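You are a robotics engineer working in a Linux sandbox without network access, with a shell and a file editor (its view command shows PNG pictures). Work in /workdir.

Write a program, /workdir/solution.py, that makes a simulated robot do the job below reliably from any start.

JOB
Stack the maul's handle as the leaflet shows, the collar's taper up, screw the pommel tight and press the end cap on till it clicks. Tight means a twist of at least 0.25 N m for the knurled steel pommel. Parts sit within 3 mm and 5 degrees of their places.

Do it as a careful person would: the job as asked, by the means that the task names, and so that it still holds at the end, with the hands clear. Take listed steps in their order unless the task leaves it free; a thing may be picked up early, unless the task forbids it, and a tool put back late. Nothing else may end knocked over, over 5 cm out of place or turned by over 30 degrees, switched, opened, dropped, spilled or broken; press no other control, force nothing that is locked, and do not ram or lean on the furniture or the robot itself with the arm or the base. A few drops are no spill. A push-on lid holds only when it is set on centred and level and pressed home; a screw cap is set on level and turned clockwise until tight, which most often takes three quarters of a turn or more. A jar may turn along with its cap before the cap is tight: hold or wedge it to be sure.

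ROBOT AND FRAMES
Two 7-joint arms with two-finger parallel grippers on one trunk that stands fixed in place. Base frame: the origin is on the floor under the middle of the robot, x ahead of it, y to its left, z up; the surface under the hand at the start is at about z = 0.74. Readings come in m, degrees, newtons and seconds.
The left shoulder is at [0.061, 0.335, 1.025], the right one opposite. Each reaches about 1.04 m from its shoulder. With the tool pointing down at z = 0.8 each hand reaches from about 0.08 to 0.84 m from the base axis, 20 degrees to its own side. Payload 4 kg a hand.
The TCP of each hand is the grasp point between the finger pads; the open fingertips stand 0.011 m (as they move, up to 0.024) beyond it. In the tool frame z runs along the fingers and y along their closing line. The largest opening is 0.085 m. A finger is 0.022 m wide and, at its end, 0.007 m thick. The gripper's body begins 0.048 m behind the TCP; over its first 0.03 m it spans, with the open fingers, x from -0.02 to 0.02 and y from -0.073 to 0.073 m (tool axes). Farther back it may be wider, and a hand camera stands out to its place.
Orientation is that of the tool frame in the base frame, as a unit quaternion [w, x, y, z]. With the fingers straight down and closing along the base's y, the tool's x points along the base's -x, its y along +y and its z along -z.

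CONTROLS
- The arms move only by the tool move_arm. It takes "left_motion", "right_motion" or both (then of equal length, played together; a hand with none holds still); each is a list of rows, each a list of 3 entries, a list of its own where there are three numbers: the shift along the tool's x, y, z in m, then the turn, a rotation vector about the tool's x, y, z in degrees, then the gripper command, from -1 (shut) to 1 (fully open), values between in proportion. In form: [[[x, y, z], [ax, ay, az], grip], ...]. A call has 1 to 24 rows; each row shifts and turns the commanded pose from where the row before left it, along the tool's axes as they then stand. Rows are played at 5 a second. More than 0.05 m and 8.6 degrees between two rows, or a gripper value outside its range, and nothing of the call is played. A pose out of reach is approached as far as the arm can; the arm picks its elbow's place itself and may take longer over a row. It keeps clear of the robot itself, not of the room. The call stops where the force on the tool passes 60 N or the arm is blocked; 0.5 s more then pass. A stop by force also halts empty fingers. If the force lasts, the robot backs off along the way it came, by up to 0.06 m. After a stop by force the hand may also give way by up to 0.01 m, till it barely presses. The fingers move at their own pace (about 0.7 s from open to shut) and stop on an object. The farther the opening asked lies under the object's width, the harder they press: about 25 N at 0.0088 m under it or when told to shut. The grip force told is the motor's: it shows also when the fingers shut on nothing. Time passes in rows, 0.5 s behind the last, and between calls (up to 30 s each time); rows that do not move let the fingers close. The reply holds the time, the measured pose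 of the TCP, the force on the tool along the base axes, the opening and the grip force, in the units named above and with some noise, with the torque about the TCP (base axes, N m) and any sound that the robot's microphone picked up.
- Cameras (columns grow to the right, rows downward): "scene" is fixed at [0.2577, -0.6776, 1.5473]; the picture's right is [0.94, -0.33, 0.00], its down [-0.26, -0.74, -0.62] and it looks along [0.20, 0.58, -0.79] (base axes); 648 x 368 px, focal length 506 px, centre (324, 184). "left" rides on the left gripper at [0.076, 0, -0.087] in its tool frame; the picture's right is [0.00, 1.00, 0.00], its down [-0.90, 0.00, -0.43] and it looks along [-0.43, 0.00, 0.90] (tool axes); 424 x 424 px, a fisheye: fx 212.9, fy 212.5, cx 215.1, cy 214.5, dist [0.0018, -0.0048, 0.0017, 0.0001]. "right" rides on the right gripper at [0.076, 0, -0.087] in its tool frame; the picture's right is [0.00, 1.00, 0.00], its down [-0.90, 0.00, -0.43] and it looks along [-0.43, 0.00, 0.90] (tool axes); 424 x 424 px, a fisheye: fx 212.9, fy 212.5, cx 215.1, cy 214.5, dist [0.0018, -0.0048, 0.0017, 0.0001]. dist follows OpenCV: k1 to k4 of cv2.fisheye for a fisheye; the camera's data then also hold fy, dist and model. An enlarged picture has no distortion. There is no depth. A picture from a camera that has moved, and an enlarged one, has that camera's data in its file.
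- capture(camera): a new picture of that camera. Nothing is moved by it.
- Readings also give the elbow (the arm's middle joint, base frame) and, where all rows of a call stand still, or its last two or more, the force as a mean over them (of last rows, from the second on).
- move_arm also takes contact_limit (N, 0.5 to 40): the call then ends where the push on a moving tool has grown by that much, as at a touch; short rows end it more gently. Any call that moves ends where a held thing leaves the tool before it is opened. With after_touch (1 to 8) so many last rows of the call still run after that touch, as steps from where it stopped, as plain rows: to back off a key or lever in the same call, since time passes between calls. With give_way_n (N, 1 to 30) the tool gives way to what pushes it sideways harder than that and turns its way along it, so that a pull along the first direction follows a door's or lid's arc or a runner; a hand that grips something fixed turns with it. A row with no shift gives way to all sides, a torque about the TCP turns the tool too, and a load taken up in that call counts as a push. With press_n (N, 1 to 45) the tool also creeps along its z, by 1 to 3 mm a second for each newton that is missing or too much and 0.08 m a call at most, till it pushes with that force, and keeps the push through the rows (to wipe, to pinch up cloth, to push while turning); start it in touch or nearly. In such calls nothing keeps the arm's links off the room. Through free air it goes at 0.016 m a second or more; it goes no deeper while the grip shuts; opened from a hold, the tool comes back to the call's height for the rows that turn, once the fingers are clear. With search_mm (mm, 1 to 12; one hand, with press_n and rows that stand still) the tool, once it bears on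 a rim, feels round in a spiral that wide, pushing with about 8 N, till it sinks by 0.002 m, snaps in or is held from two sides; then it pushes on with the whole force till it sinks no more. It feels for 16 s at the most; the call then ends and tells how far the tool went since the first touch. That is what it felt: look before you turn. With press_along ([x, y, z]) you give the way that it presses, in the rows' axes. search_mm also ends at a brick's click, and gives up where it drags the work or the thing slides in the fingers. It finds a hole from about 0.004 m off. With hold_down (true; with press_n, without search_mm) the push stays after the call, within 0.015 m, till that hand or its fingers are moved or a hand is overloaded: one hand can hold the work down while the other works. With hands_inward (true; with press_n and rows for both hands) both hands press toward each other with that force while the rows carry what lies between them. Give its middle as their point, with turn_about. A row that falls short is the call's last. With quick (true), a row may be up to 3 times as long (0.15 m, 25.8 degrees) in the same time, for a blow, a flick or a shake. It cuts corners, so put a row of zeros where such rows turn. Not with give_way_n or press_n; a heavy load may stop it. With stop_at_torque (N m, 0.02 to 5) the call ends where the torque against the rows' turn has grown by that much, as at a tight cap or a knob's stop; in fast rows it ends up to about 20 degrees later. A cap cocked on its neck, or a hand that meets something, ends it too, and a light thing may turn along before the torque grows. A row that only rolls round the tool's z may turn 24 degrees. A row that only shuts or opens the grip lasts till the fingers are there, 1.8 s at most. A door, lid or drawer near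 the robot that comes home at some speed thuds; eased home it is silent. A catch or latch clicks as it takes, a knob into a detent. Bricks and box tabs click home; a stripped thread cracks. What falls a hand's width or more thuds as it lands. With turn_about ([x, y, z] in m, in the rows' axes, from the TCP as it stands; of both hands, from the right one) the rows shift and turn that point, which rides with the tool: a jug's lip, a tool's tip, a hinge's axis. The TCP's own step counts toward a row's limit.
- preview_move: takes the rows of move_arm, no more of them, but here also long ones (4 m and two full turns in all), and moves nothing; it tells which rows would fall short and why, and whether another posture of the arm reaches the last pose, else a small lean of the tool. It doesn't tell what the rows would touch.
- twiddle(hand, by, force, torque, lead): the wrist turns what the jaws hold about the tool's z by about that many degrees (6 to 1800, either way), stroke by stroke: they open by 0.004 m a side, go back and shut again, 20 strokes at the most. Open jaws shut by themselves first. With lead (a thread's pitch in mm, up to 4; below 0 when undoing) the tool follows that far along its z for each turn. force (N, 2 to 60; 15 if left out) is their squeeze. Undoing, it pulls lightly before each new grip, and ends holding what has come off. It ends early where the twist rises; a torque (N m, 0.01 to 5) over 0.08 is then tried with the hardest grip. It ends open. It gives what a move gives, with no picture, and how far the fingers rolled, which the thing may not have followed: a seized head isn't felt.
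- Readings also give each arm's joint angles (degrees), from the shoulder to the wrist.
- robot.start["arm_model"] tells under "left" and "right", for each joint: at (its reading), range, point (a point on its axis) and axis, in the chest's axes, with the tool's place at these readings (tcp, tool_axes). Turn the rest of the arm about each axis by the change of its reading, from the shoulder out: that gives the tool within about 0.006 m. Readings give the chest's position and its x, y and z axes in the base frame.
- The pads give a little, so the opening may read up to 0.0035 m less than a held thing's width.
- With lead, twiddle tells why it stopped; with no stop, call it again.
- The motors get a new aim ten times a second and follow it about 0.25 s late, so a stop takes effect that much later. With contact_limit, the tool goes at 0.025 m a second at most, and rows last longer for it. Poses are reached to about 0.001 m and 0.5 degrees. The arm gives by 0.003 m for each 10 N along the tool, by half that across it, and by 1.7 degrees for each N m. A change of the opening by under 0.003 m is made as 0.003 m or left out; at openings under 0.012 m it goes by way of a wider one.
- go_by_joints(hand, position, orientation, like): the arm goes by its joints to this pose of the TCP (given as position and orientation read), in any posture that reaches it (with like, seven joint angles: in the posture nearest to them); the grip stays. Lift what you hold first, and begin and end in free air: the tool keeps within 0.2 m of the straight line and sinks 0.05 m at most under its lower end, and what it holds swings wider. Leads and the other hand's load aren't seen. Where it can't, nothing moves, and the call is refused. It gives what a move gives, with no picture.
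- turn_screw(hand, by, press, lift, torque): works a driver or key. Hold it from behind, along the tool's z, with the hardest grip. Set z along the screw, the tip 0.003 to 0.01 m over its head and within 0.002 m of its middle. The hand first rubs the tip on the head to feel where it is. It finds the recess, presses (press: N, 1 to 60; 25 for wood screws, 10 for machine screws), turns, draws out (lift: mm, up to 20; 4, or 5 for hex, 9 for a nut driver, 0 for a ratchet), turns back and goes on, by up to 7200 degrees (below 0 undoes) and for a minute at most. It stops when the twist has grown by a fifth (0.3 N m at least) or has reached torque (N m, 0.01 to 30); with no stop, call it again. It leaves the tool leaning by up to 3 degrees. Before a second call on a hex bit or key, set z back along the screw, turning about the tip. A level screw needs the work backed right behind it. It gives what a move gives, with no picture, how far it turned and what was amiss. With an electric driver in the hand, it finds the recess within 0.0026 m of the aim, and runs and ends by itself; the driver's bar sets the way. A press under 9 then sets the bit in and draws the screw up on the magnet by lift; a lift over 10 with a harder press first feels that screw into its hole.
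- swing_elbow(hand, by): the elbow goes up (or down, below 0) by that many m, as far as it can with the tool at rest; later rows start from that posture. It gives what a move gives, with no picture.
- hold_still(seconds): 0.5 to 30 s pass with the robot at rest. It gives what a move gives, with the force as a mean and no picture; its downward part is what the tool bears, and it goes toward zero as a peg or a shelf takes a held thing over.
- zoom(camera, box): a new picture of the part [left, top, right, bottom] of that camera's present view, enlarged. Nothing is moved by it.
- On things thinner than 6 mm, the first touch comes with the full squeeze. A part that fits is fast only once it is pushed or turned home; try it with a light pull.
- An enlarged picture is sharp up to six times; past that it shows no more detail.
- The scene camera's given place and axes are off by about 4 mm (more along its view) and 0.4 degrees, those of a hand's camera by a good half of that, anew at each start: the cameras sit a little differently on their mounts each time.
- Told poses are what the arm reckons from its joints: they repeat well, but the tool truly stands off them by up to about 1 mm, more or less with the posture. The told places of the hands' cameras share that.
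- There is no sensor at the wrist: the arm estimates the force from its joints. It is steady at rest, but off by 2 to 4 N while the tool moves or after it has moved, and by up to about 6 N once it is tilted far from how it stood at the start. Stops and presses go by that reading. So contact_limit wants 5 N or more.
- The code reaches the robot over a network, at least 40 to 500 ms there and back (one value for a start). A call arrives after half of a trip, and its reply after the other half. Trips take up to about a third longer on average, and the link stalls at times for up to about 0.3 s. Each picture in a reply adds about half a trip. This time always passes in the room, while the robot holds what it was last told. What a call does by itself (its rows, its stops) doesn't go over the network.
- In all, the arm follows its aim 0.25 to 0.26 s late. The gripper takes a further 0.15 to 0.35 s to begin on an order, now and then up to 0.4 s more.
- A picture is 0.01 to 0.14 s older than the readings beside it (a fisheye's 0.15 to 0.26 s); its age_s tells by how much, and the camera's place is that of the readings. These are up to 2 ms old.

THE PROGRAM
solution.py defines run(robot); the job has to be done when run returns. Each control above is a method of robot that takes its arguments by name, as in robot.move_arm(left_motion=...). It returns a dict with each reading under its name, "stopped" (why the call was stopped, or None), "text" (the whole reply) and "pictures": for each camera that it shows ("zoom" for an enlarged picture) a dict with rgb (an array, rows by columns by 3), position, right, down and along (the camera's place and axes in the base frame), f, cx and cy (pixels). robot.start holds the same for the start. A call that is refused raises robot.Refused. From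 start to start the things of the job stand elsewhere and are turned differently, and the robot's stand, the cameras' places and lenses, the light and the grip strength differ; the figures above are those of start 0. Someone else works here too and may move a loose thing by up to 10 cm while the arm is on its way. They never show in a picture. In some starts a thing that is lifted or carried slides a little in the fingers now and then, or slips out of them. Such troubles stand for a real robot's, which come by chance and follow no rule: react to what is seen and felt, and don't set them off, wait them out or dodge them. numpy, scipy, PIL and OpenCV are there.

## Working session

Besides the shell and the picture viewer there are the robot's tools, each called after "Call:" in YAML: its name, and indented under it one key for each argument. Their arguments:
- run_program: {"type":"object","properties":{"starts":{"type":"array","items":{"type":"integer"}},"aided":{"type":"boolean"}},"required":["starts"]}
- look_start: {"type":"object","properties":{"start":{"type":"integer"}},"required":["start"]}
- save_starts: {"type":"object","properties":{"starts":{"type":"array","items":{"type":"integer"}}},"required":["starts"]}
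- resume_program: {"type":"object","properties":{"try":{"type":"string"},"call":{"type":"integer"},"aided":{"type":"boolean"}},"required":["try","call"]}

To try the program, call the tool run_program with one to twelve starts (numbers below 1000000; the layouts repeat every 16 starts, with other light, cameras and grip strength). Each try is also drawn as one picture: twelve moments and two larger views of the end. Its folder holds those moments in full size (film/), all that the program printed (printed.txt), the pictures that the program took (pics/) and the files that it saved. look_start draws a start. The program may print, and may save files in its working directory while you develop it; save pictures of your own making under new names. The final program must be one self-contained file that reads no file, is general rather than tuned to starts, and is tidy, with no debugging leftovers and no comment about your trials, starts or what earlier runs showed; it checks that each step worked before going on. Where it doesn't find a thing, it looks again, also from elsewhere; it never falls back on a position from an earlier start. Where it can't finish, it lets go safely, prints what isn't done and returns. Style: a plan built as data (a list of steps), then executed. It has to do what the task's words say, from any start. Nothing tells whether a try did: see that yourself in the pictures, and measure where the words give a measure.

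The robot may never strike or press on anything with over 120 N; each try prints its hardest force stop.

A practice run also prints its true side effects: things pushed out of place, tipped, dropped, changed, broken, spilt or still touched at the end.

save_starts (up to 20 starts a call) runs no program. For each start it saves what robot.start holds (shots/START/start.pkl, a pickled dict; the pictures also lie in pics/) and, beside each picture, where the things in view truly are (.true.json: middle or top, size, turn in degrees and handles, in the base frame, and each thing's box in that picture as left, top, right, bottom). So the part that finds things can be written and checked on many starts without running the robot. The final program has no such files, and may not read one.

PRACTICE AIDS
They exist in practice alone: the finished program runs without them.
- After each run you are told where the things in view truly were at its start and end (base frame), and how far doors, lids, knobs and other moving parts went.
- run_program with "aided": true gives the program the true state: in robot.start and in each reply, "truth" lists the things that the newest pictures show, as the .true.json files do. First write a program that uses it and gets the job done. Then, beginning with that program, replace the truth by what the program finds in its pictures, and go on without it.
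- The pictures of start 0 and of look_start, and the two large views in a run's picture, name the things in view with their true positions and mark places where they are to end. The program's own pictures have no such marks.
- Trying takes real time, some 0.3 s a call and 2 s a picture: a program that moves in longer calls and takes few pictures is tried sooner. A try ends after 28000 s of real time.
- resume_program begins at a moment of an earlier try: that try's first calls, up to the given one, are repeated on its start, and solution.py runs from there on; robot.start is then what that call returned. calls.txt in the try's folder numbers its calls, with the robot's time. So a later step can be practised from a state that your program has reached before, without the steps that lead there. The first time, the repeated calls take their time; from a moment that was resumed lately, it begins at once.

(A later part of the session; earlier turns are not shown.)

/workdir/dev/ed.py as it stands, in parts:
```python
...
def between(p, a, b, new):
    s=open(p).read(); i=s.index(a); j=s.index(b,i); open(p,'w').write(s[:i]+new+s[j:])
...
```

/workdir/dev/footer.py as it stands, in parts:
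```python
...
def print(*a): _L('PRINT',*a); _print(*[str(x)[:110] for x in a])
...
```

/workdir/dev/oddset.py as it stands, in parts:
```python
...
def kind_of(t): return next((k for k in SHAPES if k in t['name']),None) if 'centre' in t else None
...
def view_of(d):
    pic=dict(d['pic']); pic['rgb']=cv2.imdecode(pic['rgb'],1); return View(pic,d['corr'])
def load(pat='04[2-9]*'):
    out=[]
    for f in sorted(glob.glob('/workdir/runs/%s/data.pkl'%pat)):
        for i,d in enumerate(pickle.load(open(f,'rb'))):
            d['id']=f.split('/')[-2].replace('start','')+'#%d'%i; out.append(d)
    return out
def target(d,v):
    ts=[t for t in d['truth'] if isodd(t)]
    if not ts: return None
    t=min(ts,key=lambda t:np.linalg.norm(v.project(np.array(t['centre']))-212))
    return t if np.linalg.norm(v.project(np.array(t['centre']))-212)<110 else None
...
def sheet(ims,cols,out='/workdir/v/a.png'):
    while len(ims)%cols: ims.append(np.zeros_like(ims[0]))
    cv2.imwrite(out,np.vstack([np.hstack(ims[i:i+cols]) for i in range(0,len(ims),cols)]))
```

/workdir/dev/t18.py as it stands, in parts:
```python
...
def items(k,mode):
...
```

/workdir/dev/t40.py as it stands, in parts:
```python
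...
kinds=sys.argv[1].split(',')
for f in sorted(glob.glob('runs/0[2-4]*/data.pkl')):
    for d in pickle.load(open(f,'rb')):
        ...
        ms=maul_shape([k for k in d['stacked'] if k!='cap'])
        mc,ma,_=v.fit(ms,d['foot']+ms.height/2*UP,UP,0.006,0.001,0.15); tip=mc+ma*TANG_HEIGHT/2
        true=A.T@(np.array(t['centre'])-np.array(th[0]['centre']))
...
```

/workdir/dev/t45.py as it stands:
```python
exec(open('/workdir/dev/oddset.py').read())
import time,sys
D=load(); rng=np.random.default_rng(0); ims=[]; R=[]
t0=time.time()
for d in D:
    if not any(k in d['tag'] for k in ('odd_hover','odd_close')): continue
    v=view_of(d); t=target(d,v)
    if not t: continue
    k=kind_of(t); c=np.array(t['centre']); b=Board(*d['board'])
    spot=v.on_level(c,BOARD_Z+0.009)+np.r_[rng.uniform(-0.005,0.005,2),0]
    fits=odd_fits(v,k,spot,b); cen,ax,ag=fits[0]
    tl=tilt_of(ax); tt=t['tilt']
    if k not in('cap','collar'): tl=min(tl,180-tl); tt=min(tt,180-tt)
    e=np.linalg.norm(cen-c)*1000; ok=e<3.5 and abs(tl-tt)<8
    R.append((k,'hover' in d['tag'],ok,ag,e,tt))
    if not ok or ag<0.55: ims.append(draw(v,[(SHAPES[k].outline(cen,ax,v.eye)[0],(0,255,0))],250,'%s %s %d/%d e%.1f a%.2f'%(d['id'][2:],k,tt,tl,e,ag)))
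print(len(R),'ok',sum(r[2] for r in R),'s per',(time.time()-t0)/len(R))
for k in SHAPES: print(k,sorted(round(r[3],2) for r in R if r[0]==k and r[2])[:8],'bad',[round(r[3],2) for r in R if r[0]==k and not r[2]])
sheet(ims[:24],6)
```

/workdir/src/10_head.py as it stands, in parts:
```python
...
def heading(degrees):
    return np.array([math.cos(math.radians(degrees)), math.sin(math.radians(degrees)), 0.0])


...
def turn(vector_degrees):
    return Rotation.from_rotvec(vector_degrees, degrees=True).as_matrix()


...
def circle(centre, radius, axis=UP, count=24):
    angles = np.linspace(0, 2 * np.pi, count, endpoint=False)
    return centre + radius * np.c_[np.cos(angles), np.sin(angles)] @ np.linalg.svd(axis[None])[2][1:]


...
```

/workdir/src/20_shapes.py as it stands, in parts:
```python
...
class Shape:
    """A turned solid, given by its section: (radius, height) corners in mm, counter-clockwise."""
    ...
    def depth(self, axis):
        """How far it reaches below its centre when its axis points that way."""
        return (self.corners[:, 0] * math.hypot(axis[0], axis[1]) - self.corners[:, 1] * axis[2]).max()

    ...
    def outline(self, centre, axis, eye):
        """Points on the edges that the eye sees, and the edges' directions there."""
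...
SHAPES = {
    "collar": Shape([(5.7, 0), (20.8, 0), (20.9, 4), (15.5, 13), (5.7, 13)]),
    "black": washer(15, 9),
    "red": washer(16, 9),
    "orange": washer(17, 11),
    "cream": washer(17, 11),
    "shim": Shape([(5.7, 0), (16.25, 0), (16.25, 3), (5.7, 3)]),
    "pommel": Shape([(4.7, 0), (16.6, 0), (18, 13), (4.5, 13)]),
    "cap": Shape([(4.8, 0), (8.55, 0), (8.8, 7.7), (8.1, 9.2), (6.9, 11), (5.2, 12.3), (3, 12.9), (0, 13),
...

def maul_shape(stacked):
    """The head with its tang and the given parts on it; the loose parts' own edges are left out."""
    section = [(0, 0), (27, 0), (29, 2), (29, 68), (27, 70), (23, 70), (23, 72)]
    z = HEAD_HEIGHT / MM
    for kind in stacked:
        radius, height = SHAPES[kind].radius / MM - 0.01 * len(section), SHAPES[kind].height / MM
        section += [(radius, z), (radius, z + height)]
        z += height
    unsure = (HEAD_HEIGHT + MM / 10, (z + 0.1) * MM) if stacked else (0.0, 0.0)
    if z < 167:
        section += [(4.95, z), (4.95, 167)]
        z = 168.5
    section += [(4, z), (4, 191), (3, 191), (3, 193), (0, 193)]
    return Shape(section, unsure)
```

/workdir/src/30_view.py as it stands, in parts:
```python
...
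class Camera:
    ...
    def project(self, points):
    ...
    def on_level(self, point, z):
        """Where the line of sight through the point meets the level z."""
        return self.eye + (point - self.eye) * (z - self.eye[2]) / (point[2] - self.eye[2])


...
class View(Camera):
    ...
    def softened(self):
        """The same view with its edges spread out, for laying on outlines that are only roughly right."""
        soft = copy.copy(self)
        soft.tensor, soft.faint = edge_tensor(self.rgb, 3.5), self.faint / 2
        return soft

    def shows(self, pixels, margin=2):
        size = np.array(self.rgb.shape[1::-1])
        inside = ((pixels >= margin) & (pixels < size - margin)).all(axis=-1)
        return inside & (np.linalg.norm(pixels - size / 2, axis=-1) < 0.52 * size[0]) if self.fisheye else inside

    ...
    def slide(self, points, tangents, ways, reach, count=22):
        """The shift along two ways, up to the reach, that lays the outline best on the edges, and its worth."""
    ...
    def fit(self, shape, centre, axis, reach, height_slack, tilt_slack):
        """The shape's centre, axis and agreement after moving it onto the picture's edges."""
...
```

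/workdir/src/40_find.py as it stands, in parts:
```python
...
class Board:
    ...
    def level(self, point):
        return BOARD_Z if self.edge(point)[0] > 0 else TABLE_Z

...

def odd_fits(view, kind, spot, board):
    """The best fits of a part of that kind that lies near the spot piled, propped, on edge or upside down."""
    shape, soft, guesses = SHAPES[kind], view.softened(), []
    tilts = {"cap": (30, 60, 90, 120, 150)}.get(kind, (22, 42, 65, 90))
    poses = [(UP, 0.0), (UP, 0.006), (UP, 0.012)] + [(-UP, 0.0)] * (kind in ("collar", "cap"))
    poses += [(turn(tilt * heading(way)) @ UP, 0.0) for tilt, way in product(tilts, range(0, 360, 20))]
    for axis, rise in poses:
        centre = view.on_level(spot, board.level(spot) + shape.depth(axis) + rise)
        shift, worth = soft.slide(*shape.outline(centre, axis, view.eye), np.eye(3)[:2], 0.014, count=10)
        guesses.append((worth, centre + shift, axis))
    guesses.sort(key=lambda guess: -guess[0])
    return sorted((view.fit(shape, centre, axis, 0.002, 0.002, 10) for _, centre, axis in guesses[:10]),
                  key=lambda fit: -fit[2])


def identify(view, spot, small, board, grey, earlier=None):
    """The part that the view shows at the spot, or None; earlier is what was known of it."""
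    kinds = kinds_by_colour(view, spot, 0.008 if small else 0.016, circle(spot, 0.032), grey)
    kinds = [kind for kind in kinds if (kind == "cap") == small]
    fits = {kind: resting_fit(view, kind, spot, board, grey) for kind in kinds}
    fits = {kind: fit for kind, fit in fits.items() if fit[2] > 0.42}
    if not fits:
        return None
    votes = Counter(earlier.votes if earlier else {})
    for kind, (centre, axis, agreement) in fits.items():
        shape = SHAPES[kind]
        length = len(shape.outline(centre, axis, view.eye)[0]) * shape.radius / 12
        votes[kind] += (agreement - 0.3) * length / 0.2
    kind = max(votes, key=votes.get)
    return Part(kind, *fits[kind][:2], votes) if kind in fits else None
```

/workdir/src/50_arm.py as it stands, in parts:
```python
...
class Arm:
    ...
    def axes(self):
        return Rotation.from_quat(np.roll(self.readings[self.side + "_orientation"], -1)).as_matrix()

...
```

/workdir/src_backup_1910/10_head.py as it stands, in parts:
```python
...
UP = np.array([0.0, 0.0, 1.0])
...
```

View /workdir/v/a.png

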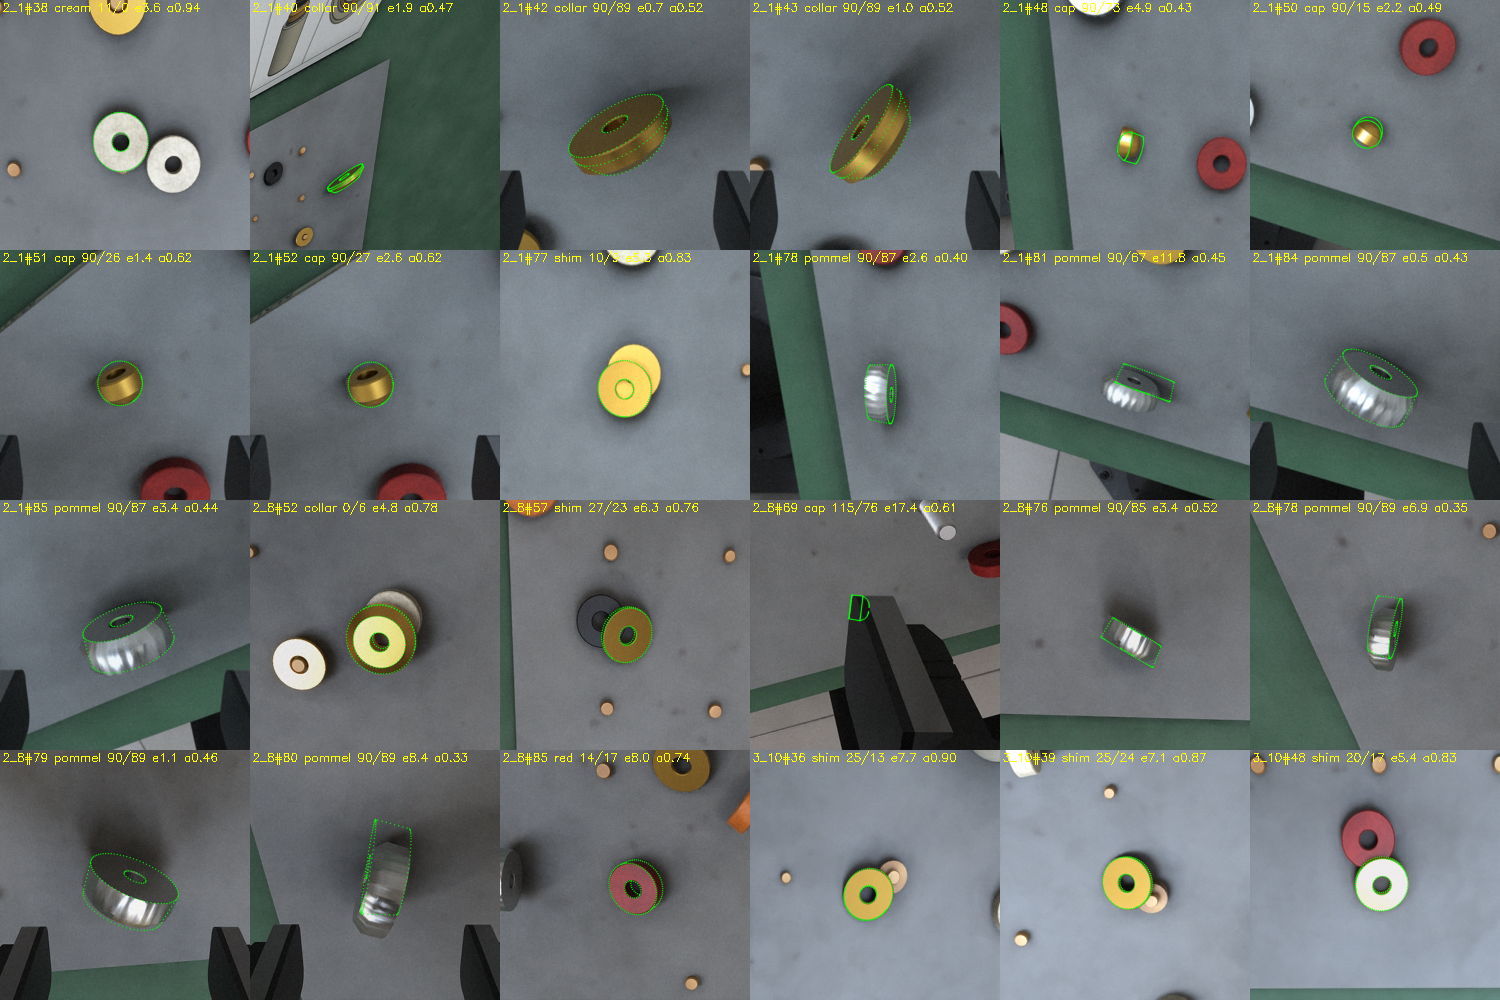

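```bash
cd /workdir && python - <<'EOF'
exec(open('/workdir/dev/oddset.py').read())
D=load(); ims=[]
for d in D:
    if not any(k in d['tag'] for k in ('odd_hover','odd_close')): continue
    v=view_of(d); t=target(d,v)
    if not t or kind_of(t) not in('cap','pommel','collar') or t['tilt']<60: continue
    if kind_of(t)!='cap' and 'hover' not in d['tag']: continue
    c=np.array(t['centre']); u=v.project(c); r=int(np.linalg.norm(v.project(c+1.45*SHAPES[kind_of(t)].radius*v.axes[:,0])-u))
    img=cv2.resize(cv2.getRectSubPix(v.rgb,(2*r,2*r),tuple(u)),(250,250),interpolation=cv2.INTER_CUBIC); img=np.clip(255*(img/255.)**0.7,0,255).astype(np.uint8)[...,::-1].copy()
    cv2.putText(img,'%s %d %.0f'%(d['id'][2:],t['tilt'],t['centre'][2]*1000),(2,11),0,0.38,(0,255,255),1); ims.append(img)
sheet(ims[:24],6)
EOF
```

```text
(no output)
```

View /workdir/v/a.png

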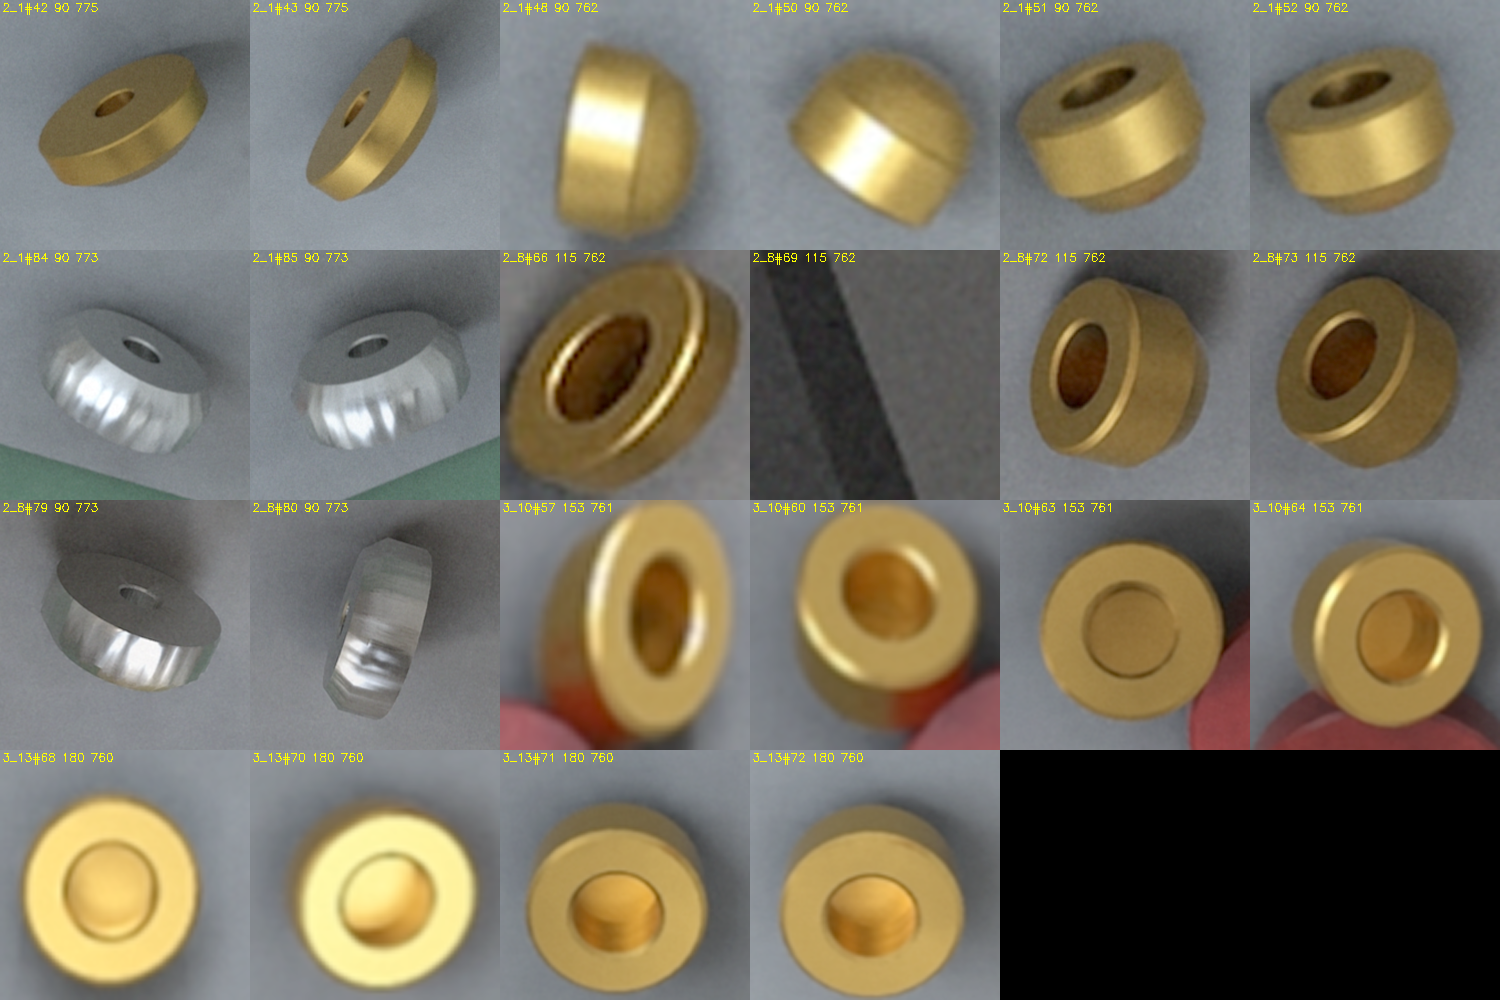

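```bash
cd /workdir && cat > dev/t46.py <<'EOF'
exec(open('/workdir/dev/oddset.py').read())
import sys
kind=sys.argv[1]
def cap(p):
    rb,rw,zw,rd,bore,zd=p
    dome=[(rd*math.cos(a)/math.cos(a0),zd+(13-zd)*math.sin(a)) for a0 in [math.asin(max(0,(zw-zd)/(13-zd)))] for a in np.linspace(a0,math.pi/2,6)]
    dome[-1]=(0,13); dome[0]=(rd,zw)
    return [(bore,0),(rb,0),(rw,zw)]+dome+[(0,8),(bore,8)]
M={'collar':(lambda p:[(p[3],0),(p[0],0),(p[5],p[1]),(p[2],13),(p[4],13)],[20.8,7.5,15.5,5.7,5.7,20.9]),
   'cap':(cap,[8.8,8.9,7.2,8.3,4.4,6.5]),
   'pommel':(lambda p:[(p[3],0),(p[0],0),(p[5],p[1]),(p[2],13),(p[4],13)],[15,4.5,18,4.7,4.5,18])}[kind]
sh=Shape(M[0](M[1])); S=[]
for d in load():
    if not any(k in d['tag'] for k in ('odd_hover','odd_close')): continue
    v=view_of(d); t=target(d,v)
    if not t or kind_of(t)!=kind or t['tilt']<60 or '8#69' in d['id']: continue
    c=np.array(t['centre'])
    f=max((v.fit(sh,c,turn(t['tilt']*heading(w))@UP,0.002,0.001,6) for w in range(0,360,15)),key=lambda f:f[2])
    S.append(['odd',v,f[0],f[1]])
n=Counter()
for d in load('023*')+load('025*'):
    if 'inspect' in d['tag'] or 'line_up' in d['tag'] or 'scan' in d['tag'] and d['pic']['f']>900:
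        tag=d['tag'].split('/')[-1]
        ts=[t for t in d['truth'] if kind_of(t)==kind and (t['centre'][2]<0.77 or t['centre'][2]>0.97)]
        if not ts or n[tag]>=7: continue
        v=view_of(d); c=np.array(ts[0]['centre'])
        if not v.shows(v.project(circle(c,0.024))).all(): continue
        f=v.fit(sh,c,UP,0.003,0.0007,0.1)
        if f[2]>0.4: n[tag]+=1; S.append([tag,v,f[0],UP])
print(Counter(s[0] for s in S))
def ev(sh):
    r={}
    for tag,v,c,a in S: r.setdefault(tag,[]).append(v.fit(sh,c,a,0,0.0007,3 if tag=='odd' else 0.1)[2])
    return {k:round(float(np.mean(x)),3) for k,x in r.items()}
print('old',ev(SHAPES[kind]))
p=np.array(M[1],float); best=ev(Shape(M[0](p))); sc=lambda r:sum(r.values())+r['odd']; print('first',best)
for step in (0.6,0.3,0.15):
    for i in range(len(p)):
        for s in (step,-step):
            moved=False
            while True:
                q=p.copy(); q[i]+=s; r=ev(Shape(M[0](q)))
                if sc(r)>sc(best)+0.002: p,best,moved=q,r,True
                else: break
            if moved: break
print(kind,p.round(2),best,np.round(M[0](p),2).tolist())
EOF
(python dev/t46.py collar; python dev/t46.py pommel) & python dev/t46.py cap; wait
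```

```text
Counter({'scan': 7, 'inspect': 7, 'line_up': 7, 'odd': 3})
old {'odd': 0.505, 'scan': 0.751, 'inspect': 0.609, 'line_up': 0.579}
first {'odd': 0.644, 'scan': 0.822, 'inspect': 0.794, 'line_up': 0.738}
collar [20.8   7.95 15.5   5.25  5.55 20.75] {'odd': 0.697, 'scan': 0.823, 'inspect': 0.808, 'line_up': 0.736} [[5.25, 0.0], [20.8, 0.0], [20.75, 7.95], [15.5, 13.0], [5.55, 13.0]]
Counter({'odd': 15, 'line_up': 7, 'inspect': 7, 'scan': 5})
old {'odd': 0.751, 'line_up': 0.66, 'inspect': 0.779, 'scan': 0.784}
first {'odd': 0.775, 'line_up': 0.656, 'inspect': 0.77, 'scan': 0.778}
cap [8.5  8.9  7.2  8.45 4.4  6.8 ] {'odd': 0.78, 'line_up': 0.666, 'inspect': 0.772, 'scan': 0.79} [[4.4, 0.0], [8.5, 0.0], [8.9, 7.2], [8.45, 7.2], [7.91, 9.02], [6.65, 10.64], [4.8, 11.91], [2.51, 12.72], [0.0, 13.0], [0.0, 8.0], [4.4, 8.0]]
Counter({'odd': 8, 'scan': 7, 'inspect': 7, 'line_up': 7})
old {'odd': 0.46, 'scan': 0.837, 'inspect': 0.787, 'line_up': 0.73}
first {'odd': 0.462, 'scan': 0.796, 'inspect': 0.805, 'line_up': 0.754}
pommel [15.    3.9  18.    4.4   4.35 18.  ] {'odd': 0.491, 'scan': 0.798, 'inspect': 0.815, 'line_up': 0.757} [[4.4, 0.0], [15.0, 0.0], [18.0, 3.9], [18.0, 13.0], [4.35, 13.0]]<string>:112: RuntimeWarning: invalid value encountered in divide
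```

```bash
cd /workdir && python - <<'EOF'
exec(open('dev/ed.py').read())
S='src/20_shapes.py'; F='src/40_find.py'
between(S,'''    "collar": Shape(''','''    "black"''','''    "collar": Shape([(5.4, 0), (20.8, 0), (20.8, 8), (15.5, 13), (5.5, 13)]),
''')
between(S,'''    "pommel": Shape(''','''}


def maul_shape''','''    "pommel": Shape([(4.4, 0), (15, 0), (18, 4), (18, 13), (4.4, 13)]),
    "cap": Shape([(4.4, 0), (8.6, 0), (8.9, 7.2), (8.45, 7.2), (7.9, 9), (6.7, 10.7), (4.8, 12), (2.5, 12.7), (0, 13),
                  (0, 8), (4.4, 8)]),
''')
between(F,'''def odd_fits(''','''def identify(''','''def support(view, kind, fit):
    """How strongly the view speaks for the fit: the better it agrees and the more edges it explains."""
    centre, axis, agreement = fit
    return (agreement - 0.3) * len(SHAPES[kind].outline(centre, axis, view.eye)[0]) * SHAPES[kind].radius / 2.4


def odd_fit(view, kind, spot, board):
    """The best fit of a part of that kind that lies near the spot piled, propped, on edge or upside down."""
    shape, soft, fits = SHAPES[kind], view.softened(), []
    tilts = (30, 60, 90, 120, 150) if kind == "cap" else (22, 42, 65, 90)
    groups = [[(turn(tilt * heading(way)) @ UP, 0.0) for way in range(0, 360, 20)] for tilt in tilts]
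    groups += [[(UP, 0.0), (UP, 0.006), (UP, 0.012)]] + [[(-UP, 0.0)]] * (kind in ("collar", "cap"))
    for poses in groups:
        guesses = []
        for axis, rise in poses:
            centre = view.on_level(spot, board.level(spot) + shape.depth(axis) + rise)
            shift, worth = soft.slide(*shape.outline(centre, axis, view.eye), np.eye(3)[:2], 0.014, count=10)
            guesses.append((worth, centre + shift, axis))
        guesses.sort(key=lambda guess: -guess[0])
        fits += [view.fit(shape, centre, axis, 0.002, 0.002, 10) for _, centre, axis in guesses[:4]]
    return max(fits, key=lambda fit: fit[2] + support(view, kind, fit))


''')
s=open('dev/t45.py').read().replace("fits=odd_fits(v,k,spot,b); cen,ax,ag=fits[0]","cen,ax,ag=odd_fit(v,k,spot,b)").replace("ok=e<3.5 and abs(tl-tt)<8","ok=(e<3.5 and abs(tl-tt)<8) if 'hover' in d['tag'] else (np.linalg.norm(v.on_level(cen,c[2])-c)<0.003 and e<10 and abs(tl-tt)<20)")
open('dev/t45.py','w').write(s)
EOF
python dev/t45.py & (sed -i 's/UP,0.006,0.001,0.15); tip/UP,0.006,0.001,0.4); tip/; s/runs\/0\[2-4\]\*/runs\/0[2-3]*/' dev/t40.py; python dev/t40.py cap,pommel,collar); wait
```

```text
ex ey oy dz pitch roll agree truetilt ey+oy ey+oy/2 mx my ex_mc ey_mc
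('cap', 'a') 28
  mean [ 0.84  0.3  -0.08 -0.81 -0.03 -0.09  0.7   0.32  0.22  0.26  0.24 -0.21  0.81  0.21]
  sd   [0.63 0.64 0.43 0.65 0.65 0.6  0.07 0.47 0.62 0.59 0.53 0.53 0.62 0.5 ]
('collar', 'a') 33
  mean [ 0.3   0.01  0.19  0.05 -0.3  -0.01  0.75  0.21  0.21  0.11  0.01 -0.18  0.29  0.18]
  sd   [0.49 0.72 0.5  0.37 0.29 0.27 0.04 0.41 0.46 0.55 0.66 0.82 0.52 0.41]
('pommel', 'a') 29
  mean [ 0.12  0.12 -0.19  0.37 -0.15 -0.25  0.74  0.45 -0.08  0.02  0.16 -0.2   0.22 -0.1 ]
  sd   [0.58 0.71 0.41 0.43 0.32 0.35 0.08 0.5  0.55 0.6  0.69 0.62 0.57 0.46]
133 ok 122 s per 0.48932161187767087
collar [0.65, 0.72, 0.72, 0.75, 0.75, 0.79, 0.79, 0.8] bad []
black [0.68, 0.7, 0.71, 0.76, 0.79, 0.81, 0.82, 0.85] bad []
red [0.62, 0.65, 0.65, 0.66, 0.68, 0.71, 0.72, 0.72] bad [0.83]
orange [0.66, 0.66, 0.67, 0.7, 0.74, 0.76, 0.76, 0.78] bad [0.78, 0.81]
cream [0.64, 0.74, 0.76, 0.77, 0.79, 0.81, 0.82, 0.85] bad []
shim [0.66, 0.68, 0.76, 0.77, 0.79, 0.8, 0.81, 0.81] bad []
pommel [0.34, 0.45, 0.51, 0.51, 0.59, 0.62, 0.77] bad [0.43, 0.45, 0.34, 0.54, 0.43]
cap [0.63, 0.65, 0.71, 0.72, 0.74, 0.75, 0.78, 0.81] bad [0.61, 0.82, 0.9]
```

View /workdir/v/a.png

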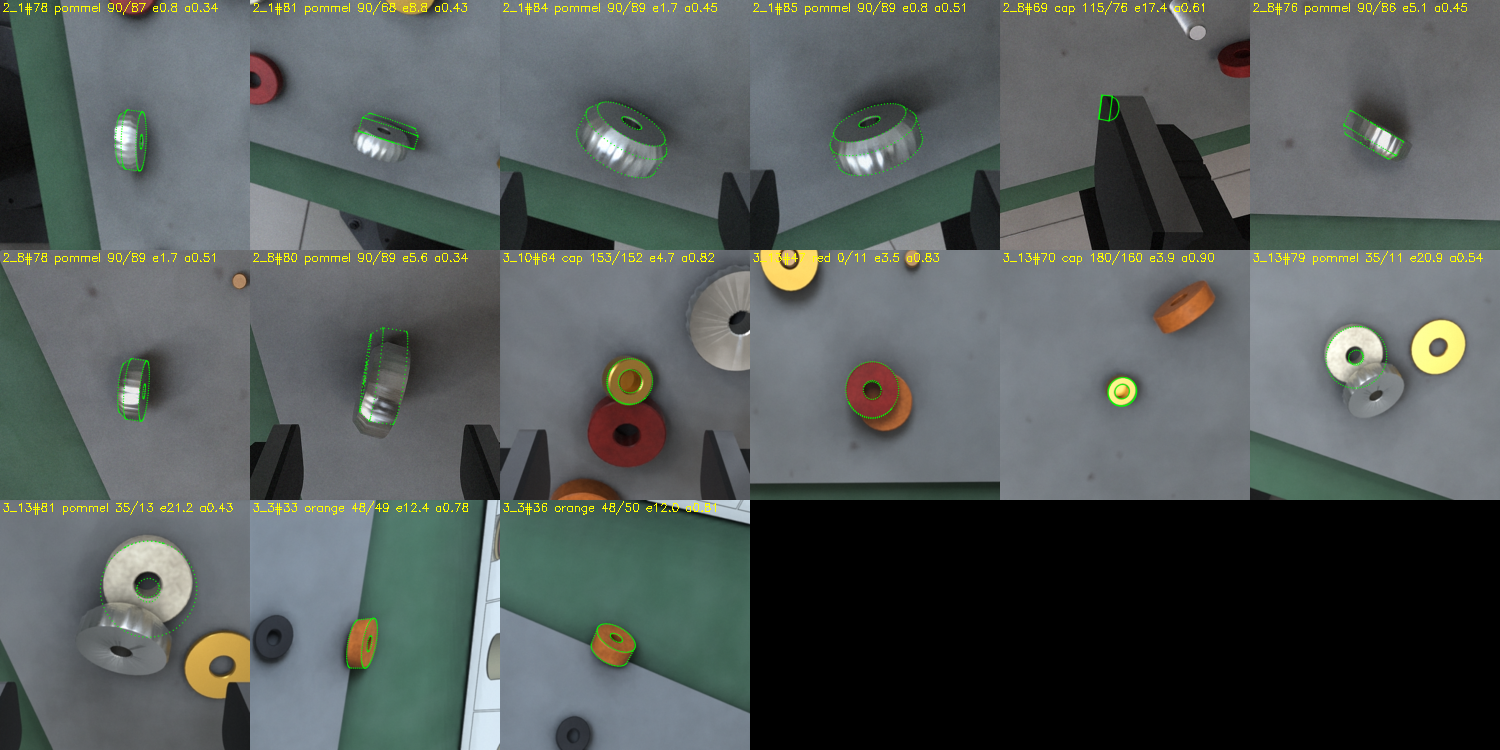

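```bash
cd /workdir && ls && wc -l src/*.py && cat src/10_head.py src/20_shapes.py
```

```text
build.sh
dev
mont.py
pics
runs
shots
solution.py
solution_v1.py
src
src_backup_1910
src_v1
start0
truth_tab.py
v
   98 src/10_head.py
   97 src/20_shapes.py
  168 src/30_view.py
  207 src/40_find.py
  262 src/50_arm.py
  187 src/60_bench.py
  599 src/70_job.py
   49 src/80_plan.py
 1667 total
"""Assembles the leather-handled maul: stacks the handle, screws the pommel tight and presses the cap on.

Things are found by laying models of their edges onto the hand cameras' pictures.
Lengths are in metres and angles in degrees unless a name says otherwise.
"""
import copy
import math
from collections import Counter
from dataclasses import dataclass, field
from itertools import product
from typing import Callable

import cv2
import numpy as np
from scipy import ndimage
from scipy.spatial.transform import Rotation

HANDLE = ("collar", "black", "red", "shim", "orange", "cream", "orange", "cream", "shim", "red", "black")
PARTS = HANDLE + ("pommel", "cap")

MM = 0.001
UP = np.array([0.0, 0.0, 1.0])
TABLE_Z = 0.740
BOARD_Z = 0.754
BOARD_HALF = np.array([0.17, 0.36])
SHIM_RISE = 0.008
HEAD_RADIUS = 0.029
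HEAD_HEIGHT = 0.072
TANG_HEIGHT = 0.193
THREAD_PITCH_MM = 1.25
THREAD_START = 0.0057
CAP_SEAT = 0.1855

HOVER_Z = 0.83
TRAVEL_Z = 1.0
SURVEY_Z = 1.09
SIDEWAYS = np.array([0.0, 72.0, 0.0])
STEEP = 55
CLEARLY = 0.42
FAINTLY = 0.3
TRIES = 12


class Setback(Exception):
    """Something went wrong that a fresh look and another try may mend."""


class Unfinished(Exception):
    """The job can't be taken further."""


def unit(vector):
    return np.asarray(vector, float) / np.linalg.norm(vector)


def apart(a, b):
    """Distance between two places as seen from above."""
    return math.hypot(a[0] - b[0], a[1] - b[1])


def at_height(point, z):
    return np.array([point[0], point[1], z])


def heading(degrees):
    return np.array([math.cos(math.radians(degrees)), math.sin(math.radians(degrees)), 0.0])


def bearing(vector):
    return math.degrees(math.atan2(vector[1], vector[0]))


def turn(vector_degrees):
    return Rotation.from_rotvec(vector_degrees, degrees=True).as_matrix()


def turn_of(matrix):
    return Rotation.from_matrix(matrix).as_rotvec(degrees=True)


def tilt_of(axis):
    return math.degrees(math.acos(np.clip(axis[2], -1.0, 1.0)))


def corner_angle(a, b, opposite):
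    """The angle between a triangle's sides a and b."""
    return math.degrees(math.acos(np.clip((a * a + b * b - opposite * opposite) / (2 * a * b), -1.0, 1.0)))


def circle(centre, radius, axis=UP, count=24):
    angles = np.linspace(0, 2 * np.pi, count, endpoint=False)
    return centre + radius * np.c_[np.cos(angles), np.sin(angles)] @ np.linalg.svd(axis[None])[2][1:]


def circles(centre, radii):
    return np.vstack([circle(centre, radius) for radius in radii])


# ---------------------------------------------------------------- shapes

class Shape:
    """A turned solid, given by its section: (radius, height) corners in mm, counter-clockwise."""

    CELL = 0.25 * MM

    def __init__(self, section, unsure=(0.0, 0.0)):
        corners = np.array(section, float) * MM
        self.radius, self.height = corners.max(axis=0)
        self.corners = corners - [0.0, self.height / 2]
        self.unsure = np.array(unsure) - self.height / 2
        sides = np.roll(corners, -1, axis=0) - corners
        self.normals = np.c_[sides[:, 1], -sides[:, 0]] / np.linalg.norm(sides, axis=1)[:, None]
        cells = np.round(corners / self.CELL).astype(np.int32) + [0, 2]
        solid = np.zeros(cells.max(axis=0)[::-1] + 3, np.uint8)
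        self.solid = cv2.erode(cv2.fillPoly(solid, [cells], 1), np.ones((5, 5), np.uint8)) > 0

    def depth(self, axis):
        """How far it reaches below its centre when its axis points that way."""
        return (self.corners[:, 0] * math.hypot(axis[0], axis[1]) - self.corners[:, 1] * axis[2]).max()

    def hides(self, points, eye):
        """Which of the points, in the shape's own axes, lie behind it as seen from the eye."""
        rays = eye - points
        rays /= np.linalg.norm(rays, axis=1)[:, None]
        steps = np.geomspace(0.8 * MM, math.hypot(2 * self.radius, self.height), 36)
        probes = points[:, None] + rays[:, None] * steps[:, None]
        rows = np.clip((probes[..., 2] + self.height / 2) / self.CELL + 2.5, 0, self.solid.shape[0] - 1)
        columns = np.minimum(np.hypot(probes[..., 0], probes[..., 1]) / self.CELL + 0.5, self.solid.shape[1] - 1)
        return self.solid[rows.astype(int), columns.astype(int)].any(axis=1)

    def outline(self, centre, axis, eye):
        """Points on the edges that the eye sees, and the edges' directions there."""
        toward = eye - centre
        across = unit(np.cross(axis, toward + 1e-6))
        frame = np.c_[np.cross(across, axis), across, axis]
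        eye = toward @ frame
        spacing = self.radius / 12
        points, tangents = [], []
        for i, (r, z) in enumerate(self.corners):
            normal, next_corner = self.normals[i], self.corners[(i + 1) % len(self.corners)]
            previous = self.normals[i - 1]
            if r > 0 and previous[0] * normal[1] > previous[1] * normal[0]:
                angles = np.linspace(0, 2 * np.pi, max(24, int(2 * np.pi * r / spacing)), endpoint=False)
                c, s = np.cos(angles), np.sin(angles)
                before, after = (n[0] * (eye[0] * c - r) + n[1] * (eye[2] - z) > 0 for n in (previous, normal))
                seen = (before ^ after) | (before & after & (previous @ normal < 0.9))
                points.append(np.c_[r * c, r * s, np.full_like(c, z)][seen])
                tangents.append(np.c_[-s, c, 0 * c][seen])
            graze = (r - normal[1] * (eye[2] - z) / normal[0]) / eye[0] if normal[0] > 0.05 else 2.0
            if abs(graze) < 1:
                side = next_corner - (r, z)
                count = max(1, int(np.linalg.norm(side) / spacing))
                line = (r, z) + side * ((np.arange(count) + 0.5) / count)[:, None]
                for s in (math.sqrt(1 - graze ** 2), -math.sqrt(1 - graze ** 2)):
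                    points.append(np.c_[line[:, 0] * graze, line[:, 0] * s, line[:, 1]])
                    tangents.append(np.tile(unit([side[0] * graze, side[0] * s, side[1]]), (count, 1)))
        points, tangents = np.vstack(points), np.vstack(tangents)
        keep = ~self.hides(points, eye) & ~((points[:, 2] > self.unsure[0]) & (points[:, 2] < self.unsure[1]))
        return centre + points[keep] @ frame.T, tangents[keep] @ frame.T


def washer(radius, height):
    """A leather washer; its rounded edges make it look a little smaller than it is."""
    return Shape([(5.9, 0), (radius - 0.45, 0), (radius - 0.15, height), (5.35, height)])


SHAPES = {
    "collar": Shape([(5.4, 0), (20.8, 0), (20.8, 8), (15.5, 13), (5.5, 13)]),
    "black": washer(15, 9),
    "red": washer(16, 9),
    "orange": washer(17, 11),
    "cream": washer(17, 11),
    "shim": Shape([(5.7, 0), (16.25, 0), (16.25, 3), (5.7, 3)]),
    "pommel": Shape([(4.4, 0), (15, 0), (18, 4), (18, 13), (4.4, 13)]),
    "cap": Shape([(4.4, 0), (8.6, 0), (8.9, 7.2), (8.45, 7.2), (7.9, 9), (6.7, 10.7), (4.8, 12), (2.5, 12.7), (0, 13),
                  (0, 8), (4.4, 8)]),
}


def maul_shape(stacked):
    """The head with its tang and the given parts on it; the loose parts' own edges are left out."""
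    section = [(0, 0), (27, 0), (29, 2), (29, 68), (27, 70), (23, 70), (23, 72)]
    z = HEAD_HEIGHT / MM
    for kind in stacked:
        radius, height = SHAPES[kind].radius / MM - 0.01 * len(section), SHAPES[kind].height / MM
        section += [(radius, z), (radius, z + height)]
        z += height
    unsure = (HEAD_HEIGHT + MM / 10, (z + 0.1) * MM) if stacked else (0.0, 0.0)
    if z < 167:
        section += [(4.95, z), (4.95, 167)]
        z = 168.5
    section += [(4, z), (4, 191), (3, 191), (3, 193), (0, 193)]
    return Shape(section, unsure)
```

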